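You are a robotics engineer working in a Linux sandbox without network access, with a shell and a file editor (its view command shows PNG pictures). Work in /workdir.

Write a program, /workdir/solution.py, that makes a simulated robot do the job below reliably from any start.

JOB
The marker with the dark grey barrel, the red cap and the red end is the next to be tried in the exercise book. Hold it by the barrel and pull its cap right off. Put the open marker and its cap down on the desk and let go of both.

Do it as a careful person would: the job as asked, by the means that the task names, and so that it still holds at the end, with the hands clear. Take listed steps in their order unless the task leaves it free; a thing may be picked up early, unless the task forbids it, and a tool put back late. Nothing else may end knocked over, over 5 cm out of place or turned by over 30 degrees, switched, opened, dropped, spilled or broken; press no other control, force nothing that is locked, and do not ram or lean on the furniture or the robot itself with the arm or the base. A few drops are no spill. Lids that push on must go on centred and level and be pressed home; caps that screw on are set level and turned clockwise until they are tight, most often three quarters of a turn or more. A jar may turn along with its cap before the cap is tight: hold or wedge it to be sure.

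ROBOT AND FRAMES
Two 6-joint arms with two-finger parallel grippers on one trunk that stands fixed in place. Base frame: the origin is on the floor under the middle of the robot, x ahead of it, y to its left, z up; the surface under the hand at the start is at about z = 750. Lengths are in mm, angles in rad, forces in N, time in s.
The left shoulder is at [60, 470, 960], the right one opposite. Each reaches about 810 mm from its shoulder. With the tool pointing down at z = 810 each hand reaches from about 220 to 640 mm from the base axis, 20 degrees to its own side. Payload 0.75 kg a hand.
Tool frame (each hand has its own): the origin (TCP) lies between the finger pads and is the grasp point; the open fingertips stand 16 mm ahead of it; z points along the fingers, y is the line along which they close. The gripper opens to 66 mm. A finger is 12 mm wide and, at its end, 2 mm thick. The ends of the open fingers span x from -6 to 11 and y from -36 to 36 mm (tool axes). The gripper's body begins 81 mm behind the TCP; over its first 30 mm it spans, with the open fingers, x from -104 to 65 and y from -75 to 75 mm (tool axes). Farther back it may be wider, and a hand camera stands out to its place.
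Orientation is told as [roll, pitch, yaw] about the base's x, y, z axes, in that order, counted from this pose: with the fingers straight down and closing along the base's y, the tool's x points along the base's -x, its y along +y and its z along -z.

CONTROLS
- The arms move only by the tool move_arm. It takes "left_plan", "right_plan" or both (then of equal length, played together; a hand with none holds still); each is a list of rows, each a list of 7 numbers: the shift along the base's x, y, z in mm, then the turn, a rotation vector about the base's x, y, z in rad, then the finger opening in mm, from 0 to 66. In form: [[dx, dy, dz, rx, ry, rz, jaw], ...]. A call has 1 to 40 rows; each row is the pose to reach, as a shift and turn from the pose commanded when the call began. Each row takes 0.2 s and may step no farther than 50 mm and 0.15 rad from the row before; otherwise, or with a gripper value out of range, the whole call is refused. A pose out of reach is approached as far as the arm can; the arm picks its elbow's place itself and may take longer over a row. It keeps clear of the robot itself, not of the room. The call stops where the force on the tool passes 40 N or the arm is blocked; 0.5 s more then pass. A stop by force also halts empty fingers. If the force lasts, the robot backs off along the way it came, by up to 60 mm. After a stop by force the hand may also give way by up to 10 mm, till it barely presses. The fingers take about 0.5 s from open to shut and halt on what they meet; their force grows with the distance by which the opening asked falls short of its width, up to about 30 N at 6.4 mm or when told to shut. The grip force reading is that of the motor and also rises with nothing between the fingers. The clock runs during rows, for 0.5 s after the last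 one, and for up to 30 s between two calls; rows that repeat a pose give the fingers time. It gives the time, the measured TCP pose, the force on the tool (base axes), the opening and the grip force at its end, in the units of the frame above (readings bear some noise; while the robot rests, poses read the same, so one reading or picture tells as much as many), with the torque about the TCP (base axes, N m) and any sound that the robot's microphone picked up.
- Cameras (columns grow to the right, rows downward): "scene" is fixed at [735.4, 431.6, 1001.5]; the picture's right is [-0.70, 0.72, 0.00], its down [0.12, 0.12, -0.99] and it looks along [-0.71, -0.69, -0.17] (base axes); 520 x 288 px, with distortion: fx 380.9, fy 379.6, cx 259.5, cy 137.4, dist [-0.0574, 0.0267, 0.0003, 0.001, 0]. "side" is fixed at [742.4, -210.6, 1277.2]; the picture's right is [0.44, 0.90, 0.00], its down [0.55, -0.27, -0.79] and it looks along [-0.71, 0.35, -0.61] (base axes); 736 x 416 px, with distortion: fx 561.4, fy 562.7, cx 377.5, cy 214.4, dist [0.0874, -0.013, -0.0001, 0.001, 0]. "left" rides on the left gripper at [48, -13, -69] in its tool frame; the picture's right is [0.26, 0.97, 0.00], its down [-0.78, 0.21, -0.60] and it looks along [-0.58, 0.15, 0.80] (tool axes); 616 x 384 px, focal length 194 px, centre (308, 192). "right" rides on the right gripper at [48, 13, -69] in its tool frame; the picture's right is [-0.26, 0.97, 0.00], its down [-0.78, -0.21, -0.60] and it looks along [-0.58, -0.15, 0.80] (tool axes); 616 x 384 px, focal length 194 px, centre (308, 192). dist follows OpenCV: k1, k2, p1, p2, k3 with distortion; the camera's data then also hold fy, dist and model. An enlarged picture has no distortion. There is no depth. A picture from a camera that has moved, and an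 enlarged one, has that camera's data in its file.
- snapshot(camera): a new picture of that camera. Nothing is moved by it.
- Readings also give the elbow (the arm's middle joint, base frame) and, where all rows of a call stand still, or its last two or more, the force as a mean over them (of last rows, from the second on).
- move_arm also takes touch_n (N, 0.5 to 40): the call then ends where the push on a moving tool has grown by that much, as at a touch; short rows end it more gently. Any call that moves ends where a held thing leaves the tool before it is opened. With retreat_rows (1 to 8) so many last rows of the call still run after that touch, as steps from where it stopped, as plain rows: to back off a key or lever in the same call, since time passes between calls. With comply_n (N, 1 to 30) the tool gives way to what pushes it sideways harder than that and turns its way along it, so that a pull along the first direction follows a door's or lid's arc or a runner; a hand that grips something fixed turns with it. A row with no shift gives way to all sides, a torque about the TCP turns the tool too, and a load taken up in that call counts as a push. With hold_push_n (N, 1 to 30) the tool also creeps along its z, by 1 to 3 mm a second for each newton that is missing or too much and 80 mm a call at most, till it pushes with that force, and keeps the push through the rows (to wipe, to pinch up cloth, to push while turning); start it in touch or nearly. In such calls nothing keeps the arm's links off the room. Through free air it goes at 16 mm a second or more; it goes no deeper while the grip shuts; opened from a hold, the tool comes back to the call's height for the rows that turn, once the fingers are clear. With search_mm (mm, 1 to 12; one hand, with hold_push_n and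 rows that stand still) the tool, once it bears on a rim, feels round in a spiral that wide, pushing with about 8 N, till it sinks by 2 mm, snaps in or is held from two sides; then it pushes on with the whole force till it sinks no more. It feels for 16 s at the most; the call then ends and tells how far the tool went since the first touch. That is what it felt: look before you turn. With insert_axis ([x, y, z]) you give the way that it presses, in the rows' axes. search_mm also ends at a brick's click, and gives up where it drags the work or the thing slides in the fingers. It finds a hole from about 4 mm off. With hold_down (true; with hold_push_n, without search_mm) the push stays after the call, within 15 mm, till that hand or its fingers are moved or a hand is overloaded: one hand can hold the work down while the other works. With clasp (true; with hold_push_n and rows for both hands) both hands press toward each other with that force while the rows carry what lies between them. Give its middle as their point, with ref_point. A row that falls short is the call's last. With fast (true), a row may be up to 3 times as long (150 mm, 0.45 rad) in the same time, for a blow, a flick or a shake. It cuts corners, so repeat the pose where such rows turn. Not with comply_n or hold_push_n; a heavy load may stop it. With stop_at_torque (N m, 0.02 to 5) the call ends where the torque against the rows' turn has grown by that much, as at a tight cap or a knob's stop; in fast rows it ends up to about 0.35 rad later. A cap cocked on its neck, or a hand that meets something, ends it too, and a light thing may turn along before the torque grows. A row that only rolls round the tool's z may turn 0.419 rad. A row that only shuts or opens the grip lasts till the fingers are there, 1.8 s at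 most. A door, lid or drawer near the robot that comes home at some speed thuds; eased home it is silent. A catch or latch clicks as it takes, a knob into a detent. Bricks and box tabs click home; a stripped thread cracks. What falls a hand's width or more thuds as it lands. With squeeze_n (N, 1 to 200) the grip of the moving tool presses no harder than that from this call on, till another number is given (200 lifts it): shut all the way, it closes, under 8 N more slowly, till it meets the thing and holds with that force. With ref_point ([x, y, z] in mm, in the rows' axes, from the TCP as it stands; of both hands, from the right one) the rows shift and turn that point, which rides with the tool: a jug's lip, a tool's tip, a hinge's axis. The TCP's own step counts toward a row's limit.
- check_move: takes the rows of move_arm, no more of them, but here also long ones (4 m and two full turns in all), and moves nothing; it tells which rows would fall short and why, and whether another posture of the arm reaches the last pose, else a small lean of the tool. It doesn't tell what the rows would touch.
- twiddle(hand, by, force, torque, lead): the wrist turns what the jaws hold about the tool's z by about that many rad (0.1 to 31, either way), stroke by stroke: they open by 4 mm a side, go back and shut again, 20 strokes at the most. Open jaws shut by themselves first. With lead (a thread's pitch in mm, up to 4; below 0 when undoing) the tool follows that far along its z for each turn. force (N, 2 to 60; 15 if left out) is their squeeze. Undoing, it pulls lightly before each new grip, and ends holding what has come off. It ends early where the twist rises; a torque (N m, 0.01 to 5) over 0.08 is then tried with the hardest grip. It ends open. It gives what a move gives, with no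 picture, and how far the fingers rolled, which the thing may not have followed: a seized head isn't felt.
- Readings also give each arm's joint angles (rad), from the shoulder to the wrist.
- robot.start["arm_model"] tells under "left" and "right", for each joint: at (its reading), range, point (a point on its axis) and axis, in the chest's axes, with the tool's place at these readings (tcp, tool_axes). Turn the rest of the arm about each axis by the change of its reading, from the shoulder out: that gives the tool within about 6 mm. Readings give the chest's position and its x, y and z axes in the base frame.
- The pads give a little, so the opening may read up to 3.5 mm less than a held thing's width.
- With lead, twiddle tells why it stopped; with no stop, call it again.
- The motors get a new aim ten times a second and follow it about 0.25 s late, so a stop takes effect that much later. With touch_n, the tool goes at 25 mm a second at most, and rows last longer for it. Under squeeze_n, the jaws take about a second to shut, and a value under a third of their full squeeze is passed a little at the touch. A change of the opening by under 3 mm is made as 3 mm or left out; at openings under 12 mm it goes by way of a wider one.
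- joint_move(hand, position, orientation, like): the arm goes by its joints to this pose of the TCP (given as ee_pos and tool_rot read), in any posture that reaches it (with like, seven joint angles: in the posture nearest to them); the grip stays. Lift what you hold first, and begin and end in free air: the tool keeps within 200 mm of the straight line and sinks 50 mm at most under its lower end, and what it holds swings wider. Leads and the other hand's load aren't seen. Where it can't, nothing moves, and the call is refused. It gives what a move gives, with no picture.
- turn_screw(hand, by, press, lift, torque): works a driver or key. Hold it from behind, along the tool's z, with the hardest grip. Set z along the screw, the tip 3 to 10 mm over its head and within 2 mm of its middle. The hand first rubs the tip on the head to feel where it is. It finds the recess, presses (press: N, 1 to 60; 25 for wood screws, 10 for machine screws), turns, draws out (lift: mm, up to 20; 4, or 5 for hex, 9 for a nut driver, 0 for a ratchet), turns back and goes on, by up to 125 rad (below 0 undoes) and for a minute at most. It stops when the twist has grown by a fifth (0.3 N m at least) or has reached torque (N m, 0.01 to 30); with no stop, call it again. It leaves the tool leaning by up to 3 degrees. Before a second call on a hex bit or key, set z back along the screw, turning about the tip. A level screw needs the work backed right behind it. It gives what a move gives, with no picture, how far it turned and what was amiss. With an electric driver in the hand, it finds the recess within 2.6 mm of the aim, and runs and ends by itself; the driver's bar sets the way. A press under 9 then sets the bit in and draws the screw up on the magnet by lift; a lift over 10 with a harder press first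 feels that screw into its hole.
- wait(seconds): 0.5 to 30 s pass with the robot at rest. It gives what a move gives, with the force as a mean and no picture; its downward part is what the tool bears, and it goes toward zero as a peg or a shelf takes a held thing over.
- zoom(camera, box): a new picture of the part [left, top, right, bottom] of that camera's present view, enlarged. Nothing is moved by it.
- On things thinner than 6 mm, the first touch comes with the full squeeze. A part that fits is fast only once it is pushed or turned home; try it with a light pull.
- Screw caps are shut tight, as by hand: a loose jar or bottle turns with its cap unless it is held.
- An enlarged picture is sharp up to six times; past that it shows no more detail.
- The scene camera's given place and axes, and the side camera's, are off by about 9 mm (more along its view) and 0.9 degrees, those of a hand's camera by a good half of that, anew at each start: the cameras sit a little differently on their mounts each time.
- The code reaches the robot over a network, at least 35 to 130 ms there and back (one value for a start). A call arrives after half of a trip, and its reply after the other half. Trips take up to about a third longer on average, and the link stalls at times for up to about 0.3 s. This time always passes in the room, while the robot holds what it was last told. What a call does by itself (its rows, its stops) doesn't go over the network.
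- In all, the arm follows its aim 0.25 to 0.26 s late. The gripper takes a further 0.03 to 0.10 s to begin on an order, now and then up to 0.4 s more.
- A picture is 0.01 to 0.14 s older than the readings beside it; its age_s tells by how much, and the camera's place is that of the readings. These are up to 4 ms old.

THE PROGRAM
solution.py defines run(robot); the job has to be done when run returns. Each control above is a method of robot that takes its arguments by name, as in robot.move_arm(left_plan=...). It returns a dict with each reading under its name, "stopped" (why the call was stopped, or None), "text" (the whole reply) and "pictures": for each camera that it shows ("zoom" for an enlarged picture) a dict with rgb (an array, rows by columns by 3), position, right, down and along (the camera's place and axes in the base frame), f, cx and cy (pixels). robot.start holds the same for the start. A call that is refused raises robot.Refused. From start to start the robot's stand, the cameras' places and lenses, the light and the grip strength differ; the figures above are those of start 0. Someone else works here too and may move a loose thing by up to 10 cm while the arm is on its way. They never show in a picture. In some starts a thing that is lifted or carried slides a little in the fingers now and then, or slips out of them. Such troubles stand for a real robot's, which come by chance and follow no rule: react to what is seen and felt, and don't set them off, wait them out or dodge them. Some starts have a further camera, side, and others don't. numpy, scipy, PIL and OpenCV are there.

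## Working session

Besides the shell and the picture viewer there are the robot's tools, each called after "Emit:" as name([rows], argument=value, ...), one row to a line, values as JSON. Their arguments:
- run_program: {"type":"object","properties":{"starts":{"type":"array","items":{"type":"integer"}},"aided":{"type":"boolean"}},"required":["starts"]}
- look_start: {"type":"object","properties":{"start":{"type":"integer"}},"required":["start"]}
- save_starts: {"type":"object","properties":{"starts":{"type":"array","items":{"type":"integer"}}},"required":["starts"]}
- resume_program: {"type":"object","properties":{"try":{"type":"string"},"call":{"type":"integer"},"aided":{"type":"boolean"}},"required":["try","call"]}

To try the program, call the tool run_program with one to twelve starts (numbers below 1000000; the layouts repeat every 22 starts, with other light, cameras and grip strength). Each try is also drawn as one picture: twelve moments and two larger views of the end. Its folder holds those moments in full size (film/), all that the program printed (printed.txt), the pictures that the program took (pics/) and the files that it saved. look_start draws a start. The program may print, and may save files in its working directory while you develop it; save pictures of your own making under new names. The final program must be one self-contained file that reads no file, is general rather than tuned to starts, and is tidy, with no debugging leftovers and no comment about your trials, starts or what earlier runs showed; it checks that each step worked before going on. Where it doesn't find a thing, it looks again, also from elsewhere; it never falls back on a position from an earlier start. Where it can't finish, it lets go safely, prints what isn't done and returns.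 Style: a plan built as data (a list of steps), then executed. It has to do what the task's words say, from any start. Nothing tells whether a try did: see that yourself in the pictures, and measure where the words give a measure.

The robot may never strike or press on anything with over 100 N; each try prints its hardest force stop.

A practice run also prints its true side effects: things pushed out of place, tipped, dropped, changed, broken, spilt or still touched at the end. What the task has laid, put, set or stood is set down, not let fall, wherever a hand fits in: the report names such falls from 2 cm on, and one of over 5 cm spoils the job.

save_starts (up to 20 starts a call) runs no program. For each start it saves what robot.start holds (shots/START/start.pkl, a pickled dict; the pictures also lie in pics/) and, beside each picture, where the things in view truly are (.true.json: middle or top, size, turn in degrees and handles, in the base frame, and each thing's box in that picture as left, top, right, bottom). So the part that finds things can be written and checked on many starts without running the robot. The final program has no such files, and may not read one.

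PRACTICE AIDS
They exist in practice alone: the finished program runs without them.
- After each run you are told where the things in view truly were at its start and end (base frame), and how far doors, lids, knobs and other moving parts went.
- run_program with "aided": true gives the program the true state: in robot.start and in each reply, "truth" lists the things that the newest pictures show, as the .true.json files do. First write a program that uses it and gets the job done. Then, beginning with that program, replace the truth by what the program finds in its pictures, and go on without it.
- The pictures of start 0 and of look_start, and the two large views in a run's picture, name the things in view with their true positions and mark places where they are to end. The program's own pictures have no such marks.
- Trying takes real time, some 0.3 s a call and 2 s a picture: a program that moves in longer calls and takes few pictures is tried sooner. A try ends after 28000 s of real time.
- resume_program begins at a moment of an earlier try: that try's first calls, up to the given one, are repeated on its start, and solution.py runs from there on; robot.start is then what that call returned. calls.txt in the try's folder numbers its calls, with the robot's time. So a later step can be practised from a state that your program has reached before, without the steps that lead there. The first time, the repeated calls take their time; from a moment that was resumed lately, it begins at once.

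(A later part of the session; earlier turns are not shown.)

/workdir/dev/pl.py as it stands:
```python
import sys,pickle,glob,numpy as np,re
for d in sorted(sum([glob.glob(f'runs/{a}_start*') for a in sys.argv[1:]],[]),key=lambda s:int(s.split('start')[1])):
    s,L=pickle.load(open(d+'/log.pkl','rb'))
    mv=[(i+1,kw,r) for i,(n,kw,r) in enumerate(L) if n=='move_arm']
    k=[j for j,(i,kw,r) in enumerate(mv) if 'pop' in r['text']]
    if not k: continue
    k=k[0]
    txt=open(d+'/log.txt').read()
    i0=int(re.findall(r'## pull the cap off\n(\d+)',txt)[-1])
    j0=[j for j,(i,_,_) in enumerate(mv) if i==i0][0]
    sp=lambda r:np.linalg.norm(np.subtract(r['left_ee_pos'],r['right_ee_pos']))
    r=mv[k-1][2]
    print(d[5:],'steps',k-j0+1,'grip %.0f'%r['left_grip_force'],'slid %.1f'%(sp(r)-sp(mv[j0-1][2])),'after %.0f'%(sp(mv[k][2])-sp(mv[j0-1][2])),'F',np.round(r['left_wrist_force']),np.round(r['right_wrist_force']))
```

Emit:
run_program(starts=[391872,850310,4242,58007,112358,203040,314159,467813,589021,612345,777001,908172])

```text
start 391872: the program ran to its end; ended at 58 s after 77 calls; force stops 0; side effects: none; picture: runs/024_start391872/film.png
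truly, at the start (base frame, mm): red permanent marker middle [338.0, 33.0, 758.0], turned -90.0 degrees; exercise book's right page middle [557.0, -40.0, 754.0], its own corners [[444.0, 15.0, 752.0], [461.0, -121.0, 754.0], [670.0, -95.0, 753.0], [652.0, 42.0, 752.0]], 100% lying open; exercise book middle [557.0, -41.0, 752.0], turned -83.0 degrees; red permanent marker cap middle [345.0, 88.0, 759.0], turned -89.0 degrees; scale tare key middle [473.0, 335.0, 766.0], slid to -0.0 (shut 0.0, open 2.0); exercise book's left page middle [539.0, 99.0, 754.0], its own corners [[427.0, 154.0, 753.0], [444.0, 17.0, 752.0], [652.0, 44.0, 752.0], [635.0, 180.0, 756.0]], 100% lying open; exercise book cover middle [540.0, 97.0, 752.0], turned to 0.0 degrees (shut 180.0, open 0.0); game controller middle [662.0, -237.0, 768.0], turned -90.0 degrees; thumb stick middle [706.0, -224.0, 793.0], turned to 0.0 degrees (shut 0.0, open 20.0); charging pad middle [450.0, -485.0, 754.0], turned -90.0 degrees; desk scale middle [556.0, 380.0, 759.0], turned -98.0 degrees; scale power key middle [488.0, 446.0, 766.0], slid to -0.0 (shut 0.0, open 2.0); blue big-tank marker middle [748.0, -32.0, 759.0], turned -76.0 degrees; blue big-tank marker cap middle [738.0, 20.0, 760.0], turned -76.0 degrees
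truly, at the end (base frame, mm): red permanent marker middle [341.0, -2.0, 758.0], turned -9.0 degrees; red permanent marker cap middle [350.0, 126.0, 758.0], turned -86.0 degrees; exercise book's left page middle [539.0, 99.0, 754.0], its own corners [[427.0, 154.0, 753.0], [444.0, 17.0, 752.0], [652.0, 44.0, 752.0], [635.0, 180.0, 756.0]], 100% lying open; exercise book cover middle [540.0, 97.0, 752.0], turned to 0.0 degrees (shut 180.0, open 0.0); exercise book's right page middle [557.0, -40.0, 754.0], its own corners [[444.0, 15.0, 752.0], [461.0, -121.0, 754.0], [670.0, -95.0, 753.0], [652.0, 42.0, 752.0]], 100% lying open; exercise book middle [557.0, -41.0, 752.0], turned -83.0 degrees; scale tare key middle [473.0, 335.0, 766.0], slid to -0.0 (shut 0.0, open 2.0); desk scale middle [556.0, 380.0, 759.0], turned -98.0 degrees; game controller middle [662.0, -237.0, 768.0], turned -90.0 degrees; thumb stick middle [706.0, -224.0, 793.0], turned to 0.0 degrees (shut 0.0, open 20.0)
truly, parts that move: scale tare key slides from 0 (shut) to 2 (open) mm: -0 at the start, -0 to -0 on the way, -0 at the end; exercise book cover turns from 180 (shut) to 0 (open) degrees: 0 at the start, 0 to 0 on the way, 0 at the end; thumb stick turns from 0 (shut) to 20 (open) degrees: 0 at the start, 0 to 0 on the way, 0 at the end; scale power key slides from 0 (shut) to 2 (open) mm: -0 at the start, -0 to -0 on the way, -0 at the end
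Done: the open marker and its cap lie on the desk.

start 850310: the program ran to its end; ended at 49 s after 67 calls; force stops 0; side effects: none; picture: runs/024_start850310/film.png
truly, at the start (base frame, mm): red permanent marker middle [338.0, -17.0, 758.0], turned -90.0 degrees; red permanent marker cap middle [345.0, 38.0, 759.0], turned -89.0 degrees; exercise book's right page middle [557.0, -90.0, 754.0], its own corners [[444.0, -35.0, 752.0], [461.0, -171.0, 754.0], [670.0, -145.0, 753.0], [652.0, -8.0, 752.0]], 100% lying open; exercise book middle [557.0, -91.0, 752.0], turned -83.0 degrees; scale tare key middle [473.0, 285.0, 766.0], slid to -0.0 (shut 0.0, open 2.0); exercise book's left page middle [539.0, 49.0, 754.0], its own corners [[427.0, 104.0, 753.0], [444.0, -33.0, 752.0], [652.0, -6.0, 752.0], [635.0, 130.0, 756.0]], 100% lying open; exercise book cover middle [540.0, 47.0, 752.0], turned to 0.0 degrees (shut 180.0, open 0.0); game controller middle [662.0, -287.0, 768.0], turned -90.0 degrees; thumb stick middle [706.0, -274.0, 793.0], turned to 0.0 degrees (shut 0.0, open 20.0); scale power key middle [488.0, 396.0, 766.0], slid to -0.0 (shut 0.0, open 2.0); desk scale middle [556.0, 330.0, 759.0], turned -98.0 degrees; charging pad middle [450.0, -535.0, 754.0], turned -90.0 degrees; blue big-tank marker middle [748.0, -82.0, 759.0], turned -76.0 degrees
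truly, at the end (base frame, mm): red permanent marker middle [337.0, -52.0, 757.0], turned 82.0 degrees; red permanent marker cap middle [352.0, 70.0, 758.0], turned -85.0 degrees; exercise book's left page middle [539.0, 49.0, 754.0], its own corners [[427.0, 104.0, 753.0], [444.0, -33.0, 752.0], [652.0, -6.0, 752.0], [635.0, 130.0, 756.0]], 100% lying open; exercise book cover middle [540.0, 47.0, 752.0], turned to 0.0 degrees (shut 180.0, open 0.0); exercise book's right page middle [557.0, -90.0, 754.0], its own corners [[444.0, -35.0, 752.0], [461.0, -171.0, 754.0], [670.0, -145.0, 753.0], [652.0, -8.0, 752.0]], 100% lying open; exercise book middle [557.0, -91.0, 752.0], turned -83.0 degrees; desk scale middle [556.0, 330.0, 759.0], turned -98.0 degrees; scale power key middle [488.0, 396.0, 766.0], slid to -0.0 (shut 0.0, open 2.0); blue big-tank marker cap middle [738.0, -30.0, 760.0], turned -76.0 degrees; game controller middle [662.0, -287.0, 768.0], turned -90.0 degrees; black gel pen cap middle [723.0, 242.0, 756.0], turned -61.0 degrees; navy felt pen cap middle [753.0, -3.0, 755.0], turned -166.0 degrees; pink felt pen cap middle [761.0, 32.0, 755.0], turned 2.0 degrees; blue big-tank marker middle [748.0, -82.0, 759.0], turned -76.0 degrees; clear gel pen cap middle [733.0, 261.0, 756.0], turned 101.0 degrees; blue refillable marker cap middle [766.0, -49.0, 770.0], turned -130.0 degrees
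truly, parts that move: scale tare key slides from 0 (shut) to 2 (open) mm: -0 at the start, -0 to -0 on the way, -0 at the end; exercise book cover turns from 180 (shut) to 0 (open) degrees: 0 at the start, 0 to 0 on the way, 0 at the end; thumb stick turns from 0 (shut) to 20 (open) degrees: 0 at the start, 0 to 0 on the way, 0 at the end; scale power key slides from 0 (shut) to 2 (open) mm: -0 at the start, -0 to -0 on the way, -0 at the end
Done: the open marker and its cap lie on the desk.

start 4242: the program ran to its end; ended at 53 s after 66 calls; force stops 0; side effects: none; picture: runs/024_start4242/film.png
truly, at the start (base frame, mm): red permanent marker middle [338.0, 33.0, 758.0], turned -90.0 degrees; red permanent marker cap middle [345.0, 88.0, 759.0], turned -89.0 degrees; scale tare key middle [473.0, 335.0, 766.0], slid to -0.0 (shut 0.0, open 2.0); exercise book's right page middle [557.0, -40.0, 754.0], its own corners [[444.0, 16.0, 752.0], [461.0, -121.0, 754.0], [670.0, -95.0, 753.0], [652.0, 42.0, 752.0]], 100% lying open; exercise book middle [557.0, -41.0, 752.0], turned -83.0 degrees; exercise book's left page middle [539.0, 99.0, 754.0], its own corners [[427.0, 154.0, 753.0], [444.0, 17.0, 752.0], [652.0, 44.0, 752.0], [635.0, 180.0, 756.0]], 100% lying open; exercise book cover middle [540.0, 97.0, 752.0], turned to 0.0 degrees (shut 180.0, open 0.0); desk scale middle [556.0, 380.0, 759.0], turned -98.0 degrees; game controller middle [662.0, -237.0, 768.0], turned -90.0 degrees; thumb stick middle [706.0, -224.0, 793.0], turned to 0.0 degrees (shut 0.0, open 20.0); black gel pen cap middle [723.0, 293.0, 756.0], turned -61.0 degrees; clear gel pen cap middle [733.0, 311.0, 756.0], turned 101.0 degrees; blue big-tank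 marker cap middle [738.0, 20.0, 760.0], turned -76.0 degrees; blue big-tank marker middle [748.0, -32.0, 759.0], turned -76.0 degrees; charging pad middle [450.0, -485.0, 754.0], turned -90.0 degrees
truly, at the end (base frame, mm): red permanent marker middle [329.0, 0.0, 757.0], turned 83.0 degrees; red permanent marker cap middle [344.0, 123.0, 758.0], turned -86.0 degrees; exercise book's left page middle [539.0, 99.0, 754.0], its own corners [[427.0, 154.0, 753.0], [444.0, 17.0, 752.0], [652.0, 44.0, 752.0], [635.0, 180.0, 756.0]], 100% lying open; exercise book cover middle [540.0, 97.0, 752.0], turned to 0.0 degrees (shut 180.0, open 0.0); exercise book's right page middle [557.0, -40.0, 754.0], its own corners [[444.0, 16.0, 752.0], [461.0, -121.0, 754.0], [670.0, -95.0, 753.0], [652.0, 42.0, 752.0]], 100% lying open; exercise book middle [557.0, -41.0, 752.0], turned -83.0 degrees; scale tare key middle [473.0, 335.0, 766.0], slid to -0.0 (shut 0.0, open 2.0); desk scale middle [556.0, 380.0, 759.0], turned -98.0 degrees; blue big-tank marker cap middle [738.0, 20.0, 760.0], turned -76.0 degrees; game controller middle [662.0, -237.0, 768.0], turned -90.0 degrees; black gel pen cap middle [723.0, 293.0, 756.0], turned -61.0 degrees; navy felt pen cap middle [753.0, 47.0, 755.0], turned -166.0 degrees; thumb stick middle [706.0, -224.0, 793.0], turned to 0.0 degrees (shut 0.0, open 20.0); pink felt pen cap middle [761.0, 83.0, 755.0], turned 2.0 degrees; blue big-tank marker middle [748.0, -32.0, 759.0], turned -76.0 degrees
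truly, parts that move: scale tare key slides from 0 (shut) to 2 (open) mm: -0 at the start, -0 to -0 on the way, -0 at the end; exercise book cover turns from 180 (shut) to 0 (open) degrees: 0 at the start, 0 to 0 on the way, 0 at the end; thumb stick turns from 0 (shut) to 20 (open) degrees: 0 at the start, 0 to 0 on the way, 0 at the end; scale power key slides from 0 (shut) to 2 (open) mm: -0 at the start, -0 to -0 on the way, -0 at the end
Done: the open marker and its cap lie on the desk.

start 58007: the program ran to its end; ended at 58 s after 71 calls; force stops 0; side effects: none; picture: runs/024_start58007/film.png
truly, at the start (base frame, mm): red permanent marker middle [338.0, 33.0, 758.0], turned -90.0 degrees; red permanent marker cap middle [345.0, 88.0, 759.0], turned -89.0 degrees; scale tare key middle [473.0, 335.0, 766.0], slid to -0.0 (shut 0.0, open 2.0); exercise book's right page middle [557.0, -40.0, 754.0], its own corners [[444.0, 15.0, 752.0], [461.0, -121.0, 754.0], [670.0, -95.0, 753.0], [652.0, 42.0, 752.0]], 100% lying open; exercise book middle [557.0, -41.0, 752.0], turned -83.0 degrees; exercise book's left page middle [539.0, 99.0, 754.0], its own corners [[427.0, 154.0, 753.0], [444.0, 17.0, 752.0], [652.0, 44.0, 752.0], [635.0, 180.0, 756.0]], 100% lying open; exercise book cover middle [540.0, 97.0, 752.0], turned to 0.0 degrees (shut 180.0, open 0.0); desk scale middle [556.0, 380.0, 759.0], turned -98.0 degrees; game controller middle [662.0, -237.0, 768.0], turned -90.0 degrees; thumb stick middle [706.0, -224.0, 793.0], turned to 0.0 degrees (shut 0.0, open 20.0); charging pad middle [450.0, -485.0, 754.0], turned -90.0 degrees; blue big-tank marker middle [748.0, -32.0, 759.0], turned -76.0 degrees; black gel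 pen cap middle [723.0, 292.0, 756.0], turned -61.0 degrees
truly, at the end (base frame, mm): red permanent marker middle [337.0, 1.0, 757.0], turned 83.0 degrees; red permanent marker cap middle [349.0, 124.0, 758.0], turned -85.0 degrees; exercise book's left page middle [539.0, 99.0, 754.0], its own corners [[427.0, 154.0, 753.0], [444.0, 17.0, 752.0], [652.0, 44.0, 752.0], [635.0, 180.0, 756.0]], 100% lying open; exercise book cover middle [540.0, 97.0, 752.0], turned to 0.0 degrees (shut 180.0, open 0.0); exercise book's right page middle [557.0, -40.0, 754.0], its own corners [[444.0, 15.0, 752.0], [461.0, -121.0, 754.0], [670.0, -95.0, 753.0], [652.0, 42.0, 752.0]], 100% lying open; exercise book middle [557.0, -41.0, 752.0], turned -83.0 degrees; scale tare key middle [473.0, 335.0, 766.0], slid to -0.0 (shut 0.0, open 2.0); desk scale middle [556.0, 380.0, 759.0], turned -98.0 degrees; scale power key middle [488.0, 446.0, 766.0], slid to -0.0 (shut 0.0, open 2.0); game controller middle [662.0, -237.0, 768.0], turned -90.0 degrees; blue big-tank marker cap middle [738.0, 20.0, 760.0], turned -76.0 degrees; navy felt pen cap middle [753.0, 47.0, 755.0], turned -166.0 degrees; blue big-tank marker middle [748.0, -32.0, 759.0], turned -76.0 degrees; blue refillable marker cap middle [766.0, 1.0, 770.0], turned -130.0 degrees
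truly, parts that move: scale tare key slides from 0 (shut) to 2 (open) mm: -0 at the start, -0 to -0 on the way, -0 at the end; exercise book cover turns from 180 (shut) to 0 (open) degrees: 0 at the start, 0 to 0 on the way, 0 at the end; thumb stick turns from 0 (shut) to 20 (open) degrees: 0 at the start, 0 to 0 on the way, 0 at the end; scale power key slides from 0 (shut) to 2 (open) mm: -0 at the start, -0 to -0 on the way, -0 at the end
Done: the open marker and its cap lie on the desk.

start 112358: the program ran to its end; ended at 51 s after 69 calls; force stops 0; side effects: none; picture: runs/024_start112358/film.png
truly, at the start (base frame, mm): red permanent marker middle [338.0, -17.0, 758.0], turned -90.0 degrees; red permanent marker cap middle [345.0, 38.0, 759.0], turned -89.0 degrees; scale tare key middle [473.0, 285.0, 766.0], slid to -0.0 (shut 0.0, open 2.0); exercise book's left page middle [539.0, 49.0, 754.0], its own corners [[427.0, 104.0, 753.0], [444.0, -33.0, 752.0], [652.0, -6.0, 752.0], [635.0, 130.0, 756.0]], 100% lying open; exercise book cover middle [540.0, 47.0, 752.0], turned to 0.0 degrees (shut 180.0, open 0.0); exercise book's right page middle [557.0, -90.0, 754.0], its own corners [[444.0, -35.0, 752.0], [461.0, -171.0, 754.0], [670.0, -145.0, 753.0], [652.0, -8.0, 752.0]], 100% lying open; exercise book middle [557.0, -91.0, 752.0], turned -83.0 degrees; desk scale middle [556.0, 330.0, 759.0], turned -98.0 degrees; scale power key middle [488.0, 396.0, 766.0], slid to -0.0 (shut 0.0, open 2.0); game controller middle [662.0, -287.0, 768.0], turned -90.0 degrees; black gel pen cap middle [723.0, 242.0, 756.0], turned -61.0 degrees; thumb stick middle [706.0, -274.0, 793.0], turned to 0.0 degrees (shut 0.0, open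 20.0); clear gel pen cap middle [733.0, 261.0, 756.0], turned 101.0 degrees; blue big-tank marker cap middle [738.0, -30.0, 760.0], turned -76.0 degrees; pink felt pen cap middle [761.0, 32.0, 755.0], turned 2.0 degrees; navy felt pen cap middle [753.0, -3.0, 755.0], turned -166.0 degrees
truly, at the end (base frame, mm): red permanent marker middle [330.0, -49.0, 757.0], turned 84.0 degrees; red permanent marker cap middle [347.0, 74.0, 758.0], turned -86.0 degrees; exercise book's left page middle [539.0, 49.0, 754.0], its own corners [[427.0, 104.0, 753.0], [444.0, -33.0, 752.0], [652.0, -6.0, 752.0], [635.0, 130.0, 756.0]], 100% lying open; exercise book cover middle [540.0, 47.0, 752.0], turned to 0.0 degrees (shut 180.0, open 0.0); exercise book's right page middle [557.0, -90.0, 754.0], its own corners [[444.0, -35.0, 752.0], [461.0, -171.0, 754.0], [670.0, -145.0, 753.0], [652.0, -8.0, 752.0]], 100% lying open; exercise book middle [557.0, -91.0, 752.0], turned -83.0 degrees; desk scale middle [556.0, 330.0, 759.0], turned -98.0 degrees; scale power key middle [488.0, 396.0, 766.0], slid to -0.0 (shut 0.0, open 2.0); game controller middle [662.0, -287.0, 768.0], turned -90.0 degrees; blue big-tank marker cap middle [738.0, -30.0, 760.0], turned -76.0 degrees; thumb stick middle [706.0, -274.0, 793.0], turned to 0.0 degrees (shut 0.0, open 20.0); navy felt pen cap middle [753.0, -3.0, 755.0], turned -166.0 degrees; pink felt pen cap middle [761.0, 32.0, 755.0], turned 2.0 degrees; blue big-tank marker middle [748.0, -82.0, 759.0], turned -76.0 degrees
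truly, parts that move: scale tare key slides from 0 (shut) to 2 (open) mm: -0 at the start, -0 to -0 on the way, -0 at the end; exercise book cover turns from 180 (shut) to 0 (open) degrees: 0 at the start, 0 to 0 on the way, 0 at the end; scale power key slides from 0 (shut) to 2 (open) mm: -0 at the start, -0 to -0 on the way, -0 at the end; thumb stick turns from 0 (shut) to 20 (open) degrees: 0 at the start, 0 to 0 on the way, 0 at the end
Done: the open marker and its cap lie on the desk.

start 203040: the program ran to its end; ended at 61 s after 82 calls; force stops 0; side effects: none; picture: runs/024_start203040/film.png
truly, at the start (base frame, mm): red permanent marker middle [338.0, 33.0, 758.0], turned -90.0 degrees; red permanent marker cap middle [345.0, 88.0, 759.0], turned -89.0 degrees; exercise book's right page middle [557.0, -40.0, 754.0], its own corners [[444.0, 15.0, 752.0], [461.0, -121.0, 754.0], [670.0, -95.0, 753.0], [652.0, 42.0, 752.0]], 100% lying open; exercise book middle [557.0, -41.0, 752.0], turned -83.0 degrees; game controller middle [662.0, -237.0, 768.0], turned -90.0 degrees; exercise book's left page middle [539.0, 99.0, 754.0], its own corners [[427.0, 154.0, 753.0], [444.0, 17.0, 752.0], [652.0, 44.0, 752.0], [635.0, 180.0, 756.0]], 100% lying open; exercise book cover middle [540.0, 97.0, 752.0], turned to 0.0 degrees (shut 180.0, open 0.0); thumb stick middle [706.0, -224.0, 793.0], turned to 0.0 degrees (shut 0.0, open 20.0); charging pad middle [450.0, -485.0, 754.0], turned -90.0 degrees; desk scale middle [556.0, 380.0, 759.0], turned -98.0 degrees; blue big-tank marker middle [748.0, -32.0, 759.0], turned -76.0 degrees; charging pad lead middle [550.0, -529.0, 752.0]
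truly, at the end (base frame, mm): red permanent marker middle [336.0, -1.0, 757.0], turned 83.0 degrees; red permanent marker cap middle [352.0, 117.0, 758.0], turned -85.0 degrees; exercise book's left page middle [539.0, 99.0, 754.0], its own corners [[427.0, 154.0, 753.0], [444.0, 17.0, 752.0], [652.0, 44.0, 752.0], [635.0, 180.0, 756.0]], 100% lying open; exercise book cover middle [540.0, 97.0, 752.0], turned to 0.0 degrees (shut 180.0, open 0.0); exercise book's right page middle [557.0, -40.0, 754.0], its own corners [[444.0, 15.0, 752.0], [461.0, -121.0, 754.0], [670.0, -95.0, 753.0], [652.0, 42.0, 752.0]], 100% lying open; exercise book middle [557.0, -41.0, 752.0], turned -83.0 degrees; desk scale middle [556.0, 380.0, 759.0], turned -98.0 degrees; scale power key middle [488.0, 446.0, 766.0], slid to -0.0 (shut 0.0, open 2.0); blue big-tank marker cap middle [738.0, 20.0, 760.0], turned -76.0 degrees; black gel pen cap middle [723.0, 292.0, 756.0], turned -61.0 degrees; navy felt pen cap middle [753.0, 47.0, 755.0], turned -166.0 degrees; game controller middle [662.0, -237.0, 768.0], turned -90.0 degrees; pink felt pen cap middle [761.0, 82.0, 755.0], turned 2.0 degrees; blue big-tank marker middle [748.0, -32.0, 759.0], turned -76.0 degrees; blue refillable marker cap middle [766.0, 1.0, 770.0], turned -130.0 degrees; sky blue art marker cap middle [779.0, 80.0, 758.0], turned -105.0 degrees
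truly, parts that move: exercise book cover turns from 180 (shut) to 0 (open) degrees: 0 at the start, 0 to 0 on the way, 0 at the end; thumb stick turns from 0 (shut) to 20 (open) degrees: 0 at the start, 0 to 0 on the way, 0 at the end; scale tare key slides from 0 (shut) to 2 (open) mm: -0 at the start, -0 to -0 on the way, -0 at the end; scale power key slides from 0 (shut) to 2 (open) mm: -0 at the start, -0 to -0 on the way, -0 at the end
Done: the open marker and its cap lie on the desk.

start 314159: the program ran to its end; ended at 61 s after 79 calls; force stops 0; side effects: none; picture: runs/024_start314159/film.png
truly, at the start (base frame, mm): red permanent marker middle [338.0, 33.0, 758.0], turned -90.0 degrees; red permanent marker cap middle [345.0, 88.0, 759.0], turned -89.0 degrees; scale tare key middle [473.0, 335.0, 766.0], slid to -0.0 (shut 0.0, open 2.0); exercise book's right page middle [557.0, -40.0, 754.0], its own corners [[444.0, 15.0, 752.0], [461.0, -121.0, 754.0], [670.0, -95.0, 753.0], [652.0, 42.0, 752.0]], 100% lying open; exercise book middle [557.0, -41.0, 752.0], turned -83.0 degrees; exercise book's left page middle [539.0, 99.0, 754.0], its own corners [[427.0, 154.0, 753.0], [444.0, 17.0, 752.0], [652.0, 44.0, 752.0], [635.0, 180.0, 756.0]], 100% lying open; exercise book cover middle [540.0, 97.0, 752.0], turned to 0.0 degrees (shut 180.0, open 0.0); scale power key middle [488.0, 446.0, 766.0], slid to -0.0 (shut 0.0, open 2.0); desk scale middle [556.0, 380.0, 759.0], turned -98.0 degrees; game controller middle [662.0, -237.0, 768.0], turned -90.0 degrees; thumb stick middle [706.0, -224.0, 793.0], turned to 0.0 degrees (shut 0.0, open 20.0); charging pad middle [450.0, -485.0, 754.0], turned -90.0 degrees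; blue big-tank marker middle [748.0, -32.0, 759.0], turned -76.0 degrees; black gel pen cap middle [723.0, 292.0, 756.0], turned -61.0 degrees; blue big-tank marker cap middle [738.0, 20.0, 760.0], turned -76.0 degrees
truly, at the end (base frame, mm): red permanent marker middle [338.0, 2.0, 757.0], turned 82.0 degrees; red permanent marker cap middle [352.0, 121.0, 758.0], turned -87.0 degrees; exercise book's left page middle [539.0, 99.0, 754.0], its own corners [[427.0, 154.0, 753.0], [444.0, 17.0, 752.0], [652.0, 44.0, 752.0], [635.0, 180.0, 756.0]], 100% lying open; exercise book cover middle [540.0, 97.0, 752.0], turned to 0.0 degrees (shut 180.0, open 0.0); exercise book's right page middle [557.0, -40.0, 754.0], its own corners [[444.0, 15.0, 752.0], [461.0, -121.0, 754.0], [670.0, -95.0, 753.0], [652.0, 42.0, 752.0]], 100% lying open; exercise book middle [557.0, -41.0, 752.0], turned -83.0 degrees; desk scale middle [556.0, 380.0, 759.0], turned -98.0 degrees; scale power key middle [488.0, 446.0, 766.0], slid to -0.0 (shut 0.0, open 2.0); blue big-tank marker cap middle [738.0, 20.0, 760.0], turned -76.0 degrees; game controller middle [662.0, -237.0, 768.0], turned -90.0 degrees; pink felt pen cap middle [761.0, 82.0, 755.0], turned 2.0 degrees; blue big-tank marker middle [748.0, -32.0, 759.0], turned -76.0 degrees; blue refillable marker cap middle [766.0, 1.0, 770.0], turned -130.0 degrees; sky blue art marker cap middle [779.0, 80.0, 758.0], turned -105.0 degrees
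truly, parts that move: scale tare key slides from 0 (shut) to 2 (open) mm: -0 at the start, -0 to -0 on the way, -0 at the end; exercise book cover turns from 180 (shut) to 0 (open) degrees: 0 at the start, 0 to 0 on the way, 0 at the end; scale power key slides from 0 (shut) to 2 (open) mm: -0 at the start, -0 to -0 on the way, -0 at the end; thumb stick turns from 0 (shut) to 20 (open) degrees: 0 at the start, 0 to 0 on the way, 0 at the end
Done: the open marker and its cap lie on the desk.

start 467813: the program ran to its end; ended at 52 s after 73 calls; force stops 0; side effects: none; picture: runs/024_start467813/film.png
truly, at the start (base frame, mm): red permanent marker middle [338.0, 33.0, 758.0], turned -90.0 degrees; red permanent marker cap middle [345.0, 88.0, 759.0], turned -89.0 degrees; scale tare key middle [473.0, 335.0, 766.0], slid to -0.0 (shut 0.0, open 2.0); exercise book's left page middle [539.0, 99.0, 754.0], its own corners [[427.0, 154.0, 753.0], [444.0, 17.0, 752.0], [652.0, 44.0, 752.0], [635.0, 180.0, 756.0]], 100% lying open; exercise book cover middle [540.0, 97.0, 752.0], turned to 0.0 degrees (shut 180.0, open 0.0); exercise book's right page middle [557.0, -40.0, 754.0], its own corners [[444.0, 15.0, 752.0], [461.0, -121.0, 754.0], [670.0, -95.0, 753.0], [652.0, 42.0, 752.0]], 100% lying open; exercise book middle [557.0, -41.0, 752.0], turned -83.0 degrees; desk scale middle [556.0, 380.0, 759.0], turned -98.0 degrees; scale power key middle [488.0, 446.0, 766.0], slid to -0.0 (shut 0.0, open 2.0); game controller middle [662.0, -237.0, 768.0], turned -90.0 degrees; black gel pen cap middle [723.0, 292.0, 756.0], turned -61.0 degrees; thumb stick middle [706.0, -224.0, 793.0], turned to 0.0 degrees (shut 0.0, open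 20.0); clear gel pen cap middle [733.0, 311.0, 756.0], turned 101.0 degrees; charging pad middle [450.0, -485.0, 754.0], turned -90.0 degrees
truly, at the end (base frame, mm): red permanent marker middle [335.0, 0.0, 757.0], turned 83.0 degrees; red permanent marker cap middle [337.0, 127.0, 758.0], turned 174.0 degrees; exercise book's left page middle [539.0, 99.0, 754.0], its own corners [[427.0, 154.0, 753.0], [444.0, 17.0, 752.0], [652.0, 44.0, 752.0], [635.0, 180.0, 756.0]], 100% lying open; exercise book cover middle [540.0, 97.0, 752.0], turned to 0.0 degrees (shut 180.0, open 0.0); exercise book's right page middle [557.0, -40.0, 754.0], its own corners [[444.0, 15.0, 752.0], [461.0, -121.0, 754.0], [670.0, -95.0, 753.0], [652.0, 42.0, 752.0]], 100% lying open; exercise book middle [557.0, -41.0, 752.0], turned -83.0 degrees; desk scale middle [556.0, 380.0, 759.0], turned -98.0 degrees; game controller middle [662.0, -237.0, 768.0], turned -90.0 degrees; black gel pen cap middle [723.0, 292.0, 756.0], turned -61.0 degrees; clear gel pen cap middle [733.0, 311.0, 756.0], turned 101.0 degrees
truly, parts that move: scale tare key slides from 0 (shut) to 2 (open) mm: -0 at the start, -0 to -0 on the way, -0 at the end; exercise book cover turns from 180 (shut) to 0 (open) degrees: 0 at the start, 0 to 0 on the way, 0 at the end; scale power key slides from 0 (shut) to 2 (open) mm: -0 at the start, -0 to -0 on the way, -0 at the end; thumb stick turns from 0 (shut) to 20 (open) degrees: 0 at the start, 0 to 0 on the way, 0 at the end
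Done: the open marker and its cap lie on the desk.

start 589021: the program ran to its end; ended at 52 s after 69 calls; force stops 0; side effects: none; picture: runs/024_start589021/film.png
truly, at the start (base frame, mm): red permanent marker middle [338.0, 33.0, 758.0], turned -90.0 degrees; red permanent marker cap middle [345.0, 88.0, 759.0], turned -89.0 degrees; exercise book's left page middle [539.0, 99.0, 754.0], its own corners [[427.0, 154.0, 753.0], [444.0, 17.0, 752.0], [652.0, 44.0, 752.0], [635.0, 180.0, 756.0]], 100% lying open; exercise book cover middle [540.0, 97.0, 752.0], turned to 0.0 degrees (shut 180.0, open 0.0); exercise book's right page middle [557.0, -40.0, 754.0], its own corners [[444.0, 15.0, 752.0], [461.0, -121.0, 754.0], [670.0, -95.0, 753.0], [652.0, 42.0, 752.0]], 100% lying open; exercise book middle [557.0, -41.0, 752.0], turned -83.0 degrees; scale tare key middle [473.0, 335.0, 766.0], slid to -0.0 (shut 0.0, open 2.0); desk scale middle [556.0, 380.0, 759.0], turned -98.0 degrees; game controller middle [662.0, -237.0, 768.0], turned -90.0 degrees
truly, at the end (base frame, mm): red permanent marker middle [337.0, -2.0, 757.0], turned 83.0 degrees; red permanent marker cap middle [351.0, 123.0, 758.0], turned -83.0 degrees; exercise book's left page middle [539.0, 99.0, 754.0], its own corners [[427.0, 154.0, 753.0], [444.0, 17.0, 752.0], [652.0, 44.0, 752.0], [635.0, 180.0, 756.0]], 100% lying open; exercise book cover middle [540.0, 97.0, 752.0], turned to 0.0 degrees (shut 180.0, open 0.0); exercise book's right page middle [557.0, -40.0, 754.0], its own corners [[444.0, 15.0, 752.0], [461.0, -121.0, 754.0], [670.0, -95.0, 753.0], [652.0, 42.0, 752.0]], 100% lying open; exercise book middle [557.0, -41.0, 752.0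], turned -83.0 degrees; scale tare key middle [473.0, 335.0, 766.0], slid to -0.0 (shut 0.0, open 2.0); desk scale middle [556.0, 380.0, 759.0], turned -98.0 degrees; game controller middle [662.0, -237.0, 768.0], turned -90.0 degrees; black gel pen cap middle [723.0, 292.0, 756.0], turned -61.0 degrees; thumb stick middle [706.0, -224.0, 793.0], turned to 0.0 degrees (shut 0.0, open 20.0); clear gel pen cap middle [733.0, 311.0, 756.0], turned 101.0 degrees
truly, parts that move: exercise book cover turns from 180 (shut) to 0 (open) degrees: 0 at the start, 0 to 0 on the way, 0 at the end; scale tare key slides from 0 (shut) to 2 (open) mm: -0 at the start, -0 to -0 on the way, -0 at the end; scale power key slides from 0 (shut) to 2 (open) mm: -0 at the start, -0 to -0 on the way, -0 at the end; thumb stick turns from 0 (shut) to 20 (open) degrees: 0 at the start, 0 to 0 on the way, 0 at the end
Done: the open marker and its cap lie on the desk.

start 612345: the program ran to its end; ended at 54 s after 68 calls; force stops 0; side effects: none; picture: runs/024_start612345/film.png
truly, at the start (base frame, mm): red permanent marker middle [338.0, 33.0, 758.0], turned -90.0 degrees; scale tare key middle [473.0, 335.0, 766.0], slid to -0.0 (shut 0.0, open 2.0); desk scale middle [556.0, 380.0, 759.0], turned -98.0 degrees; exercise book's left page middle [539.0, 99.0, 754.0], its own corners [[427.0, 154.0, 753.0], [444.0, 17.0, 752.0], [652.0, 44.0, 752.0], [635.0, 180.0, 756.0]], 100% lying open; exercise book cover middle [540.0, 97.0, 752.0], turned to 0.0 degrees (shut 180.0, open 0.0); exercise book's right page middle [557.0, -40.0, 754.0], its own corners [[444.0, 15.0, 752.0], [461.0, -121.0, 754.0], [670.0, -95.0, 753.0], [652.0, 42.0, 752.0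]], 100% lying open; exercise book middle [557.0, -41.0, 752.0], turned -83.0 degrees; red permanent marker cap middle [345.0, 88.0, 759.0], turned -89.0 degrees; scale power key middle [488.0, 446.0, 766.0], slid to -0.0 (shut 0.0, open 2.0); black gel pen cap middle [723.0, 292.0, 756.0], turned -61.0 degrees; clear gel pen cap middle [733.0, 311.0, 756.0], turned 101.0 degrees; game controller middle [662.0, -237.0, 768.0], turned -90.0 degrees; thumb stick middle [706.0, -224.0, 793.0], turned to 0.0 degrees (shut 0.0, open 20.0); clear gel pen middle [772.0, 345.0, 755.0], turned -157.0 degrees; black gel pen cap middle [783.0, 261.0, 756.0], turned 34.0 degrees; clear gel pen middle [773.0, 363.0, 755.0], turned -161.0 degrees
truly, at the end (base frame, mm): red permanent marker middle [336.0, -1.0, 757.0], turned 83.0 degrees; red permanent marker cap middle [336.0, 124.0, 758.0], turned 173.0 degrees; exercise book's left page middle [539.0, 99.0, 754.0], its own corners [[427.0, 154.0, 753.0], [444.0, 17.0, 752.0], [652.0, 44.0, 752.0], [635.0, 180.0, 756.0]], 100% lying open; exercise book cover middle [540.0, 97.0, 752.0], turned to 0.0 degrees (shut 180.0, open 0.0); exercise book's right page middle [557.0, -40.0, 754.0], its own corners [[444.0, 15.0, 752.0], [461.0, -121.0, 754.0], [670.0, -95.0, 753.0], [652.0, 42.0, 752.0]], 100% lying open; exercise book middle [557.0, -41.0, 752.0], turned -83.0 degrees; desk scale middle [556.0, 380.0, 759.0], turned -98.0 degrees; scale power key middle [488.0, 446.0, 766.0], slid to -0.0 (shut 0.0, open 2.0); blue big-tank marker cap middle [738.0, 20.0, 760.0], turned -76.0 degrees; game controller middle [662.0, -237.0, 768.0], turned -90.0 degrees; navy felt pen cap middle [753.0, 47.0, 755.0], turned -166.0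 degrees; pink felt pen cap middle [761.0, 82.0, 755.0], turned 2.0 degrees; blue big-tank marker middle [748.0, -32.0, 759.0], turned -76.0 degrees
truly, parts that move: scale tare key slides from 0 (shut) to 2 (open) mm: -0 at the start, -0 to -0 on the way, -0 at the end; exercise book cover turns from 180 (shut) to 0 (open) degrees: 0 at the start, 0 to 0 on the way, 0 at the end; scale power key slides from 0 (shut) to 2 (open) mm: -0 at the start, -0 to -0 on the way, -0 at the end; thumb stick turns from 0 (shut) to 20 (open) degrees: 0 at the start, 0 to 0 on the way, 0 at the end
Done: the open marker and its cap lie on the desk.

start 777001: the program ran to its end; ended at 51 s after 70 calls; force stops 0; side effects: none; picture: runs/024_start777001/film.png
truly, at the start (base frame, mm): red permanent marker middle [338.0, 33.0, 758.0], turned -90.0 degrees; red permanent marker cap middle [345.0, 88.0, 759.0], turned -89.0 degrees; exercise book's right page middle [557.0, -40.0, 754.0], its own corners [[444.0, 15.0, 752.0], [461.0, -121.0, 754.0], [670.0, -95.0, 753.0], [652.0, 42.0, 752.0]], 100% lying open; exercise book middle [557.0, -41.0, 752.0], turned -83.0 degrees; exercise book's left page middle [539.0, 99.0, 754.0], its own corners [[427.0, 154.0, 753.0], [444.0, 17.0, 752.0], [652.0, 44.0, 752.0], [635.0, 180.0, 756.0]], 100% lying open; exercise book cover middle [540.0, 97.0, 752.0], turned to 0.0 degrees (shut 180.0, open 0.0); scale tare key middle [473.0, 335.0, 766.0], slid to -0.0 (shut 0.0, open 2.0); desk scale middle [556.0, 380.0, 759.0], turned -98.0 degrees; game controller middle [662.0, -237.0, 768.0], turned -90.0 degrees; thumb stick middle [706.0, -224.0, 793.0], turned to 0.0 degrees (shut 0.0, open 20.0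); scale power key middle [488.0, 446.0, 766.0], slid to -0.0 (shut 0.0, open 2.0)
truly, at the end (base frame, mm): red permanent marker middle [333.0, 0.0, 757.0], turned 83.0 degrees; red permanent marker cap middle [332.0, 126.0, 758.0], turned 172.0 degrees; exercise book's left page middle [539.0, 99.0, 754.0], its own corners [[427.0, 154.0, 753.0], [444.0, 17.0, 752.0], [652.0, 44.0, 752.0], [635.0, 180.0, 756.0]], 100% lying open; exercise book cover middle [540.0, 97.0, 752.0], turned to 0.0 degrees (shut 180.0, open 0.0); exercise book's right page middle [557.0, -40.0, 754.0], its own corners [[444.0, 15.0, 752.0], [461.0, -121.0, 754.0], [670.0, -95.0, 753.0], [652.0, 42.0, 752.0]], 100% lying open; exercise book middle [557.0, -41.0, 752.0], turned -83.0 degrees; scale tare key middle [473.0, 335.0, 766.0], slid to -0.0 (shut 0.0, open 2.0); desk scale middle [556.0, 380.0, 759.0], turned -98.0 degrees; scale power key middle [488.0, 446.0, 766.0], slid to -0.0 (shut 0.0, open 2.0); game controller middle [662.0, -237.0, 768.0], turned -90.0 degrees; black gel pen cap middle [723.0, 292.0, 756.0], turned -61.0 degrees; navy felt pen cap middle [753.0, 47.0, 755.0], turned -166.0 degrees; thumb stick middle [706.0, -224.0, 793.0], turned to 0.0 degrees (shut 0.0, open 20.0); clear gel pen cap middle [733.0, 311.0, 756.0], turned 101.0 degrees
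truly, parts that move: exercise book cover turns from 180 (shut) to 0 (open) degrees: 0 at the start, 0 to 0 on the way, 0 at the end; scale tare key slides from 0 (shut) to 2 (open) mm: -0 at the start, -0 to -0 on the way, -0 at the end; thumb stick turns from 0 (shut) to 20 (open) degrees: 0 at the start, 0 to 0 on the way, 0 at the end; scale power key slides from 0 (shut) to 2 (open) mm: -0 at the start, -0 to -0 on the way, -0 at the end
Done: the open marker and its cap lie on the desk.

start 908172: the program ran to its end; ended at 58 s after 73 calls; force stops 0; side effects: none; picture: runs/024_start908172/film.png
truly, at the start (base frame, mm): red permanent marker middle [338.0, -17.0, 758.0], turned -90.0 degrees; red permanent marker cap middle [345.0, 38.0, 759.0], turned -89.0 degrees; exercise book's left page middle [539.0, 49.0, 754.0], its own corners [[427.0, 104.0, 753.0], [444.0, -33.0, 752.0], [652.0, -6.0, 752.0], [635.0, 130.0, 756.0]], 100% lying open; exercise book cover middle [540.0, 47.0, 752.0], turned to 0.0 degrees (shut 180.0, open 0.0); scale tare key middle [473.0, 285.0, 766.0], slid to -0.0 (shut 0.0, open 2.0); exercise book's right page middle [557.0, -90.0, 754.0], its own corners [[444.0, -35.0, 752.0], [461.0, -171.0, 754.0], [670.0, -145.0, 753.0], [652.0, -8.0, 752.0]], 100% lying open; exercise book middle [557.0, -91.0, 752.0], turned -83.0 degrees; desk scale middle [556.0, 330.0, 759.0], turned -98.0 degrees; scale power key middle [488.0, 396.0, 766.0], slid to -0.0 (shut 0.0, open 2.0); black gel pen cap middle [723.0, 242.0, 756.0], turned -61.0 degrees; blue big-tank marker cap middle [738.0, -30.0, 760.0], turned -76.0 degrees; game controller middle [662.0, -287.0, 768.0], turned -90.0 degrees;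 navy felt pen cap middle [753.0, -3.0, 755.0], turned -166.0 degrees; pink felt pen cap middle [761.0, 32.0, 755.0], turned 2.0 degrees; clear gel pen cap middle [733.0, 261.0, 756.0], turned 101.0 degrees; charging pad middle [450.0, -535.0, 754.0], turned -90.0 degrees
truly, at the end (base frame, mm): red permanent marker middle [330.0, -50.0, 758.0], turned -8.0 degrees; red permanent marker cap middle [333.0, 77.0, 758.0], turned 171.0 degrees; exercise book's left page middle [539.0, 49.0, 754.0], its own corners [[427.0, 104.0, 753.0], [444.0, -33.0, 752.0], [652.0, -6.0, 752.0], [635.0, 130.0, 756.0]], 100% lying open; exercise book cover middle [540.0, 47.0, 752.0], turned to 0.0 degrees (shut 180.0, open 0.0); exercise book's right page middle [557.0, -90.0, 754.0], its own corners [[444.0, -35.0, 752.0], [461.0, -171.0, 754.0], [670.0, -145.0, 753.0], [652.0, -8.0, 752.0]], 100% lying open; exercise book middle [557.0, -91.0, 752.0], turned -83.0 degrees; scale tare key middle [473.0, 285.0, 766.0], slid to -0.0 (shut 0.0, open 2.0); desk scale middle [556.0, 330.0, 759.0], turned -98.0 degrees; scale power key middle [488.0, 396.0, 766.0], slid to -0.0 (shut 0.0, open 2.0); controller back button middle [678.0, -287.0, 786.0], slid to -0.0 (shut 0.0, open 2.0); controller pairing button middle [690.0, -272.0, 786.0], slid to -0.0 (shut 0.0, open 2.0); blue big-tank marker cap middle [738.0, -30.0, 760.0], turned -76.0 degrees; game controller middle [662.0, -287.0, 768.0], turned -90.0 degrees; black gel pen cap middle [723.0, 242.0, 756.0], turned -61.0 degrees; navy felt pen cap middle [753.0, -3.0, 755.0], turned -166.0 degrees; pink felt pen cap middle [761.0, 32.0, 755.0], turned 2.0 degrees
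truly, parts that move: exercise book cover turns from 180 (shut) to 0 (open) degrees: 0 at the start, 0 to 0 on the way, 0 at the end; scale tare key slides from 0 (shut) to 2 (open) mm: -0 at the start, -0 to -0 on the way, -0 at the end; scale power key slides from 0 (shut) to 2 (open) mm: -0 at the start, -0 to -0 on the way, -0 at the end; controller back button slides from 0 (shut) to 2 (open) mm: -0 at the start, -0 to -0 on the way, -0 at the end; controller pairing button slides from 0 (shut) to 2 (open) mm: -0 at the start, -0 to -0 on the way, -0 at the end
Done: the open marker and its cap lie on the desk.
```

```bash
cd /workdir && cat dev/hz.py; python dev/hz.py 024; python dev/pl.py 024 | cut -c1-220 | head -60; grep -l "Could\|STOP" runs/024*/log.txt; grep -h SOUND runs/024*/log.txt | sed 's/.*SOUND//' | sort | uniq -c
```

```text
import sys,pickle,glob,numpy as np,re
for d in sorted(glob.glob(f'runs/{sys.argv[1]}_start*'),key=lambda s:int(s.split('start')[1])):
    s,L=pickle.load(open(d+'/log.pkl','rb'))
    mv=[(i+1,kw,r) for i,(n,kw,r) in enumerate(L) if n=='move_arm']
    F=max(np.linalg.norm(r[h+'_wrist_force']) for _,_,r in mv for h in('left','right'))
    snd=[(i,re.search('heard.*',r['text']).group(0)[7:]) for i,kw,r in mv if 'heard' in r['text']]
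    txt=open(d+'/log.txt').read()
    print(d[5:],'F%.0f'%F,snd,'stops',txt.count('STOP'),'cams',len(s['pictures']),'trouble',txt.count('Could'),end=' ')
    for h in('left','right'):
        z=[r[h+'_ee_pos'][2] for _,_,r in mv if r[h+'_grip_force']>12]
        w=[r[h+'_width'] for _,_,r in mv if r[h+'_grip_force']>12]
        if z: print(h[0],'max+%.0f end%+.0f w%.1f-%.1f'%(max(z)-z[0],z[-1]-z[0],min(w),max(w)),end=' ')
    print()
024_start4242 F21 [(46, 'pop')] stops 0 cams 4 trouble 0 l max+15 end+0 w14.4-14.6 r max+14 end-0 w13.4-13.4 
024_start58007 F36 [(50, 'pop')] stops 0 cams 4 trouble 0 l max+18 end+1 w14.3-14.5 r max+16 end+0 w13.4-13.4 
024_start112358 F24 [(48, 'pop')] stops 0 cams 4 trouble 0 l max+16 end-0 w14.4-14.4 r max+17 end-0 w13.5-13.5 
024_start203040 F25 [(61, 'pop')] stops 0 cams 4 trouble 0 l max+17 end-1 w14.5-14.5 r max+14 end+0 w13.5-13.5 
024_start314159 F24 [(58, 'pop')] stops 0 cams 4 trouble 0 l max+20 end+0 w14.2-14.5 r max+18 end-0 w13.3-13.6 
024_start391872 F27 [(56, 'pop')] stops 0 cams 4 trouble 0 l max+17 end+1 w14.4-14.4 r max+15 end+1 w13.5-13.5 
024_start467813 F32 [(52, 'pop')] stops 0 cams 4 trouble 0 l max+20 end+0 w14.5-14.8 r max+16 end-0 w13.5-13.5 
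024_start589021 F22 [(48, 'pop')] stops 0 cams 4 trouble 0 l max+18 end+0 w14.4-14.4 r max+18 end-0 w13.4-13.4 
024_start612345 F29 [(48, 'pop')] stops 0 cams 4 trouble 0 l max+17 end+0 w14.3-14.5 r max+14 end-0 w13.4-13.4 
024_start777001 F27 [(49, 'pop')] stops 0 cams 4 trouble 0 l max+20 end+0 w14.3-14.6 r max+19 end+0 w13.4-13.4 
024_start850310 F26 [(46, 'pop')] stops 0 cams 4 trouble 0 l max+16 end-0 w14.3-14.3 r max+16 end+0 w13.4-13.4 
024_start908172 F21 [(53, 'pop')] stops 0 cams 4 trouble 0 l max+16 end+0 w14.4-14.4 r max+17 end+0 w13.3-13.3 
024_start4242 steps 5 grip 25 slid -0.2 after 21 F [ -3. -13.  -7.] [ 1. 18. -6.]
024_start58007 steps 6 grip 33 slid -0.1 after 13 F [ -5. -11.  -7.] [-1. 14. -5.]
024_start112358 steps 6 grip 33 slid 0.4 after 24 F [ -5. -12.  -4.] [-2. 14. -8.]
024_start203040 steps 5 grip 25 slid 0.6 after 22 F [ -5. -12.  -7.] [ 1. 13. -6.]
024_start314159 steps 8 grip 33 slid 0.8 after 28 F [ -7. -15.  -4.] [ 1. 18. -6.]
024_start391872 steps 6 grip 23 slid 0.2 after 21 F [-9. -8. -4.] [-2. 10. -5.]
024_start467813 steps 7 grip 25 slid 0.2 after 23 F [ -5. -14.  -9.] [ 1. 17. -6.]
024_start589021 steps 8 grip 33 slid 0.1 after 30 F [ -6. -17.  -5.] [-0. 19. -7.]
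024_start612345 steps 5 grip 32 slid 0.1 after 21 F [ -5. -11.  -8.] [ 0. 14. -5.]
024_start777001 steps 8 grip 33 slid -0.0 after 29 F [ -5. -15.  -4.] [ 6. 26. -6.]
024_start850310 steps 6 grip 33 slid 0.1 after 22 F [ -4. -12.  -7.] [-1. 12. -7.]
024_start908172 steps 6 grip 34 slid -0.6 after 25 F [ -6. -13.  -4.] [ 1. 17. -8.]
     12  ['heard: pop']
```

View /workdir/runs/024_start203040/film.png

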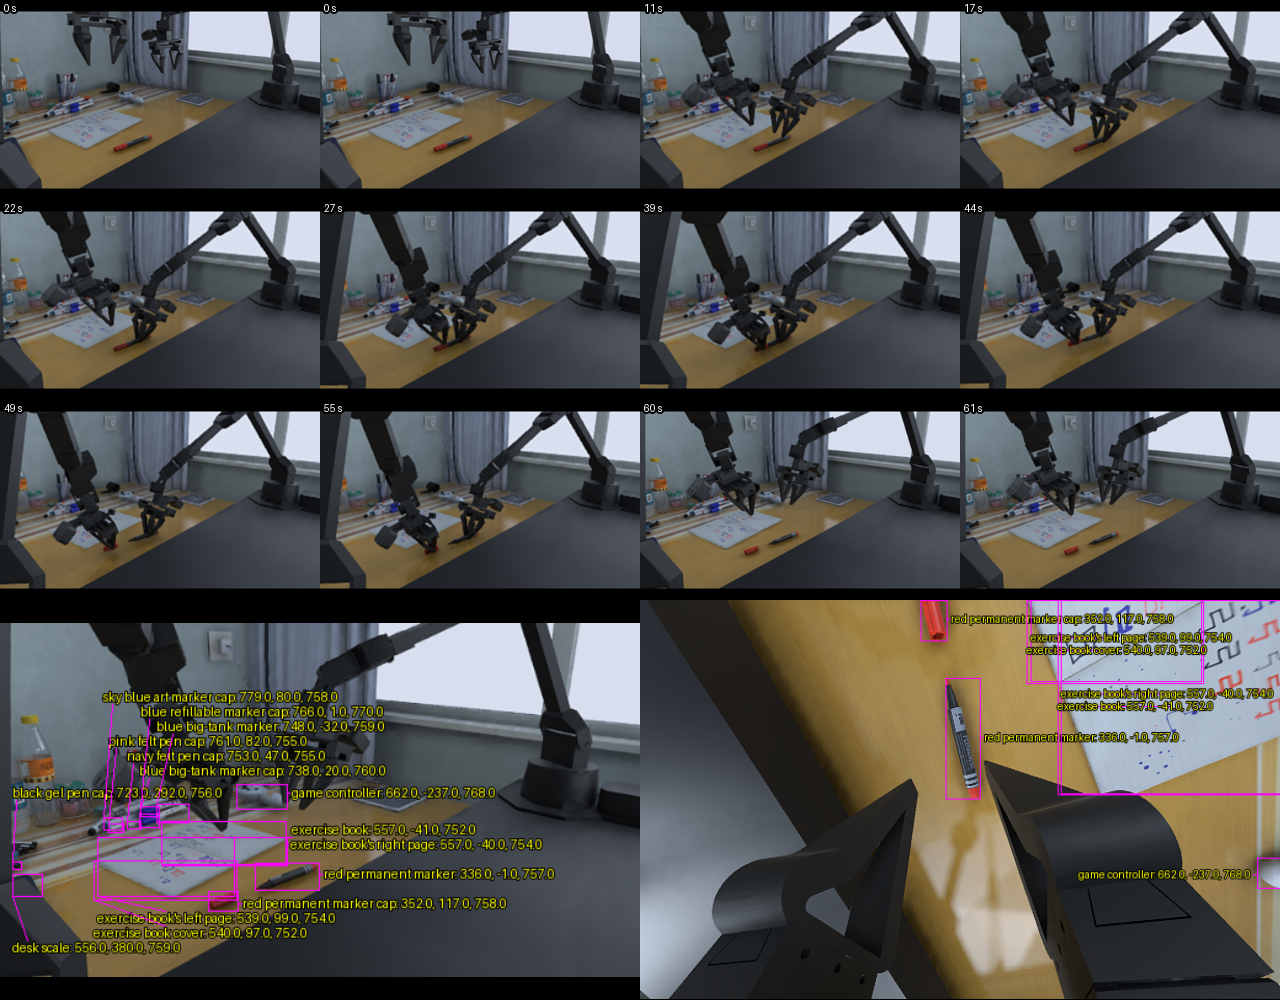

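```bash
cd /workdir && cp dev/main.py solution.py && python -m py_compile solution.py && python - <<'E'
import ast,re,collections
src=open('/workdir/solution.py').read()
t=ast.parse(src)
names=collections.Counter(re.findall(r'[A-Za-z_]\w*',src))
defs=[n.name for n in ast.walk(t) if isinstance(n,(ast.FunctionDef,ast.ClassDef))]
for n in t.body:
    if isinstance(n,ast.Assign):
        defs+= [x.id for tg in n.targets for x in ast.walk(tg) if isinstance(x,ast.Name)]
print('unused:',[d for d in defs if names[d]<2])
print('longest line',max(map(len,src.split('\n'))), 'lines',src.count('\n'))
print([w for w in ('open(','truth','pickle','trial','start0','debug','TODO') if w in src])
E
grep -n "#" solution.py; grep -n "trial" solution.py; rm -rf __pycache__
```

```text
unused: ['run']
longest line 119 lines 748
['trial']
20:AXIS_Z = 758.0  # height of the axis of a marker that lies on the desk
22:# Places on the capped marker, along its axis from the middle of the cap.
28:# The gripper, in tool axes.
30:PINCH = np.array([0.0, 0.0, 10.5])  # where the pads meet a marker that lies on the desk
31:TIP_X, TIP_Z = 6.0, 16.0  # the fingertip's corner that faces the hand's camera
32:TIP_WEDGES = {"left": ((97, 174), (28, 110)), "right": ((70, 150), (8, 83))}  # its edges in the picture, degrees
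37:HIGH, LOW, LIFT = 110.0, 27.0, 12.0  # heights of the pinch point over the marker's axis
38:APART = 70.0  # how far the cap is drawn from its seat
39:CONTACT_PUSH = 10.0  # more than the joints' friction shows while a hand sinks through free air
40:STIFFNESS = 1.5  # the push on the desk for each mm that the command lies under it
42:LOOKOUTS = ((360.0, 90.0, 190.0), (340.0, 260.0, 190.0), (430.0, 150.0, 230.0))  # x, y to each side, height
50:# ---------------------------------------------------------------- geometry
99:# ---------------------------------------------------------------- seeing
294:# ---------------------------------------------------------------- moving
434:# ---------------------------------------------------------------- steps
213:        trials = [Marker(end.centre - END_AT * axis, axis) for axis in axes]
215:                           * view.mean(view.wood, m.line(-100, -45, -13), m.line(-100, -45, 13)) for m in trials])
```

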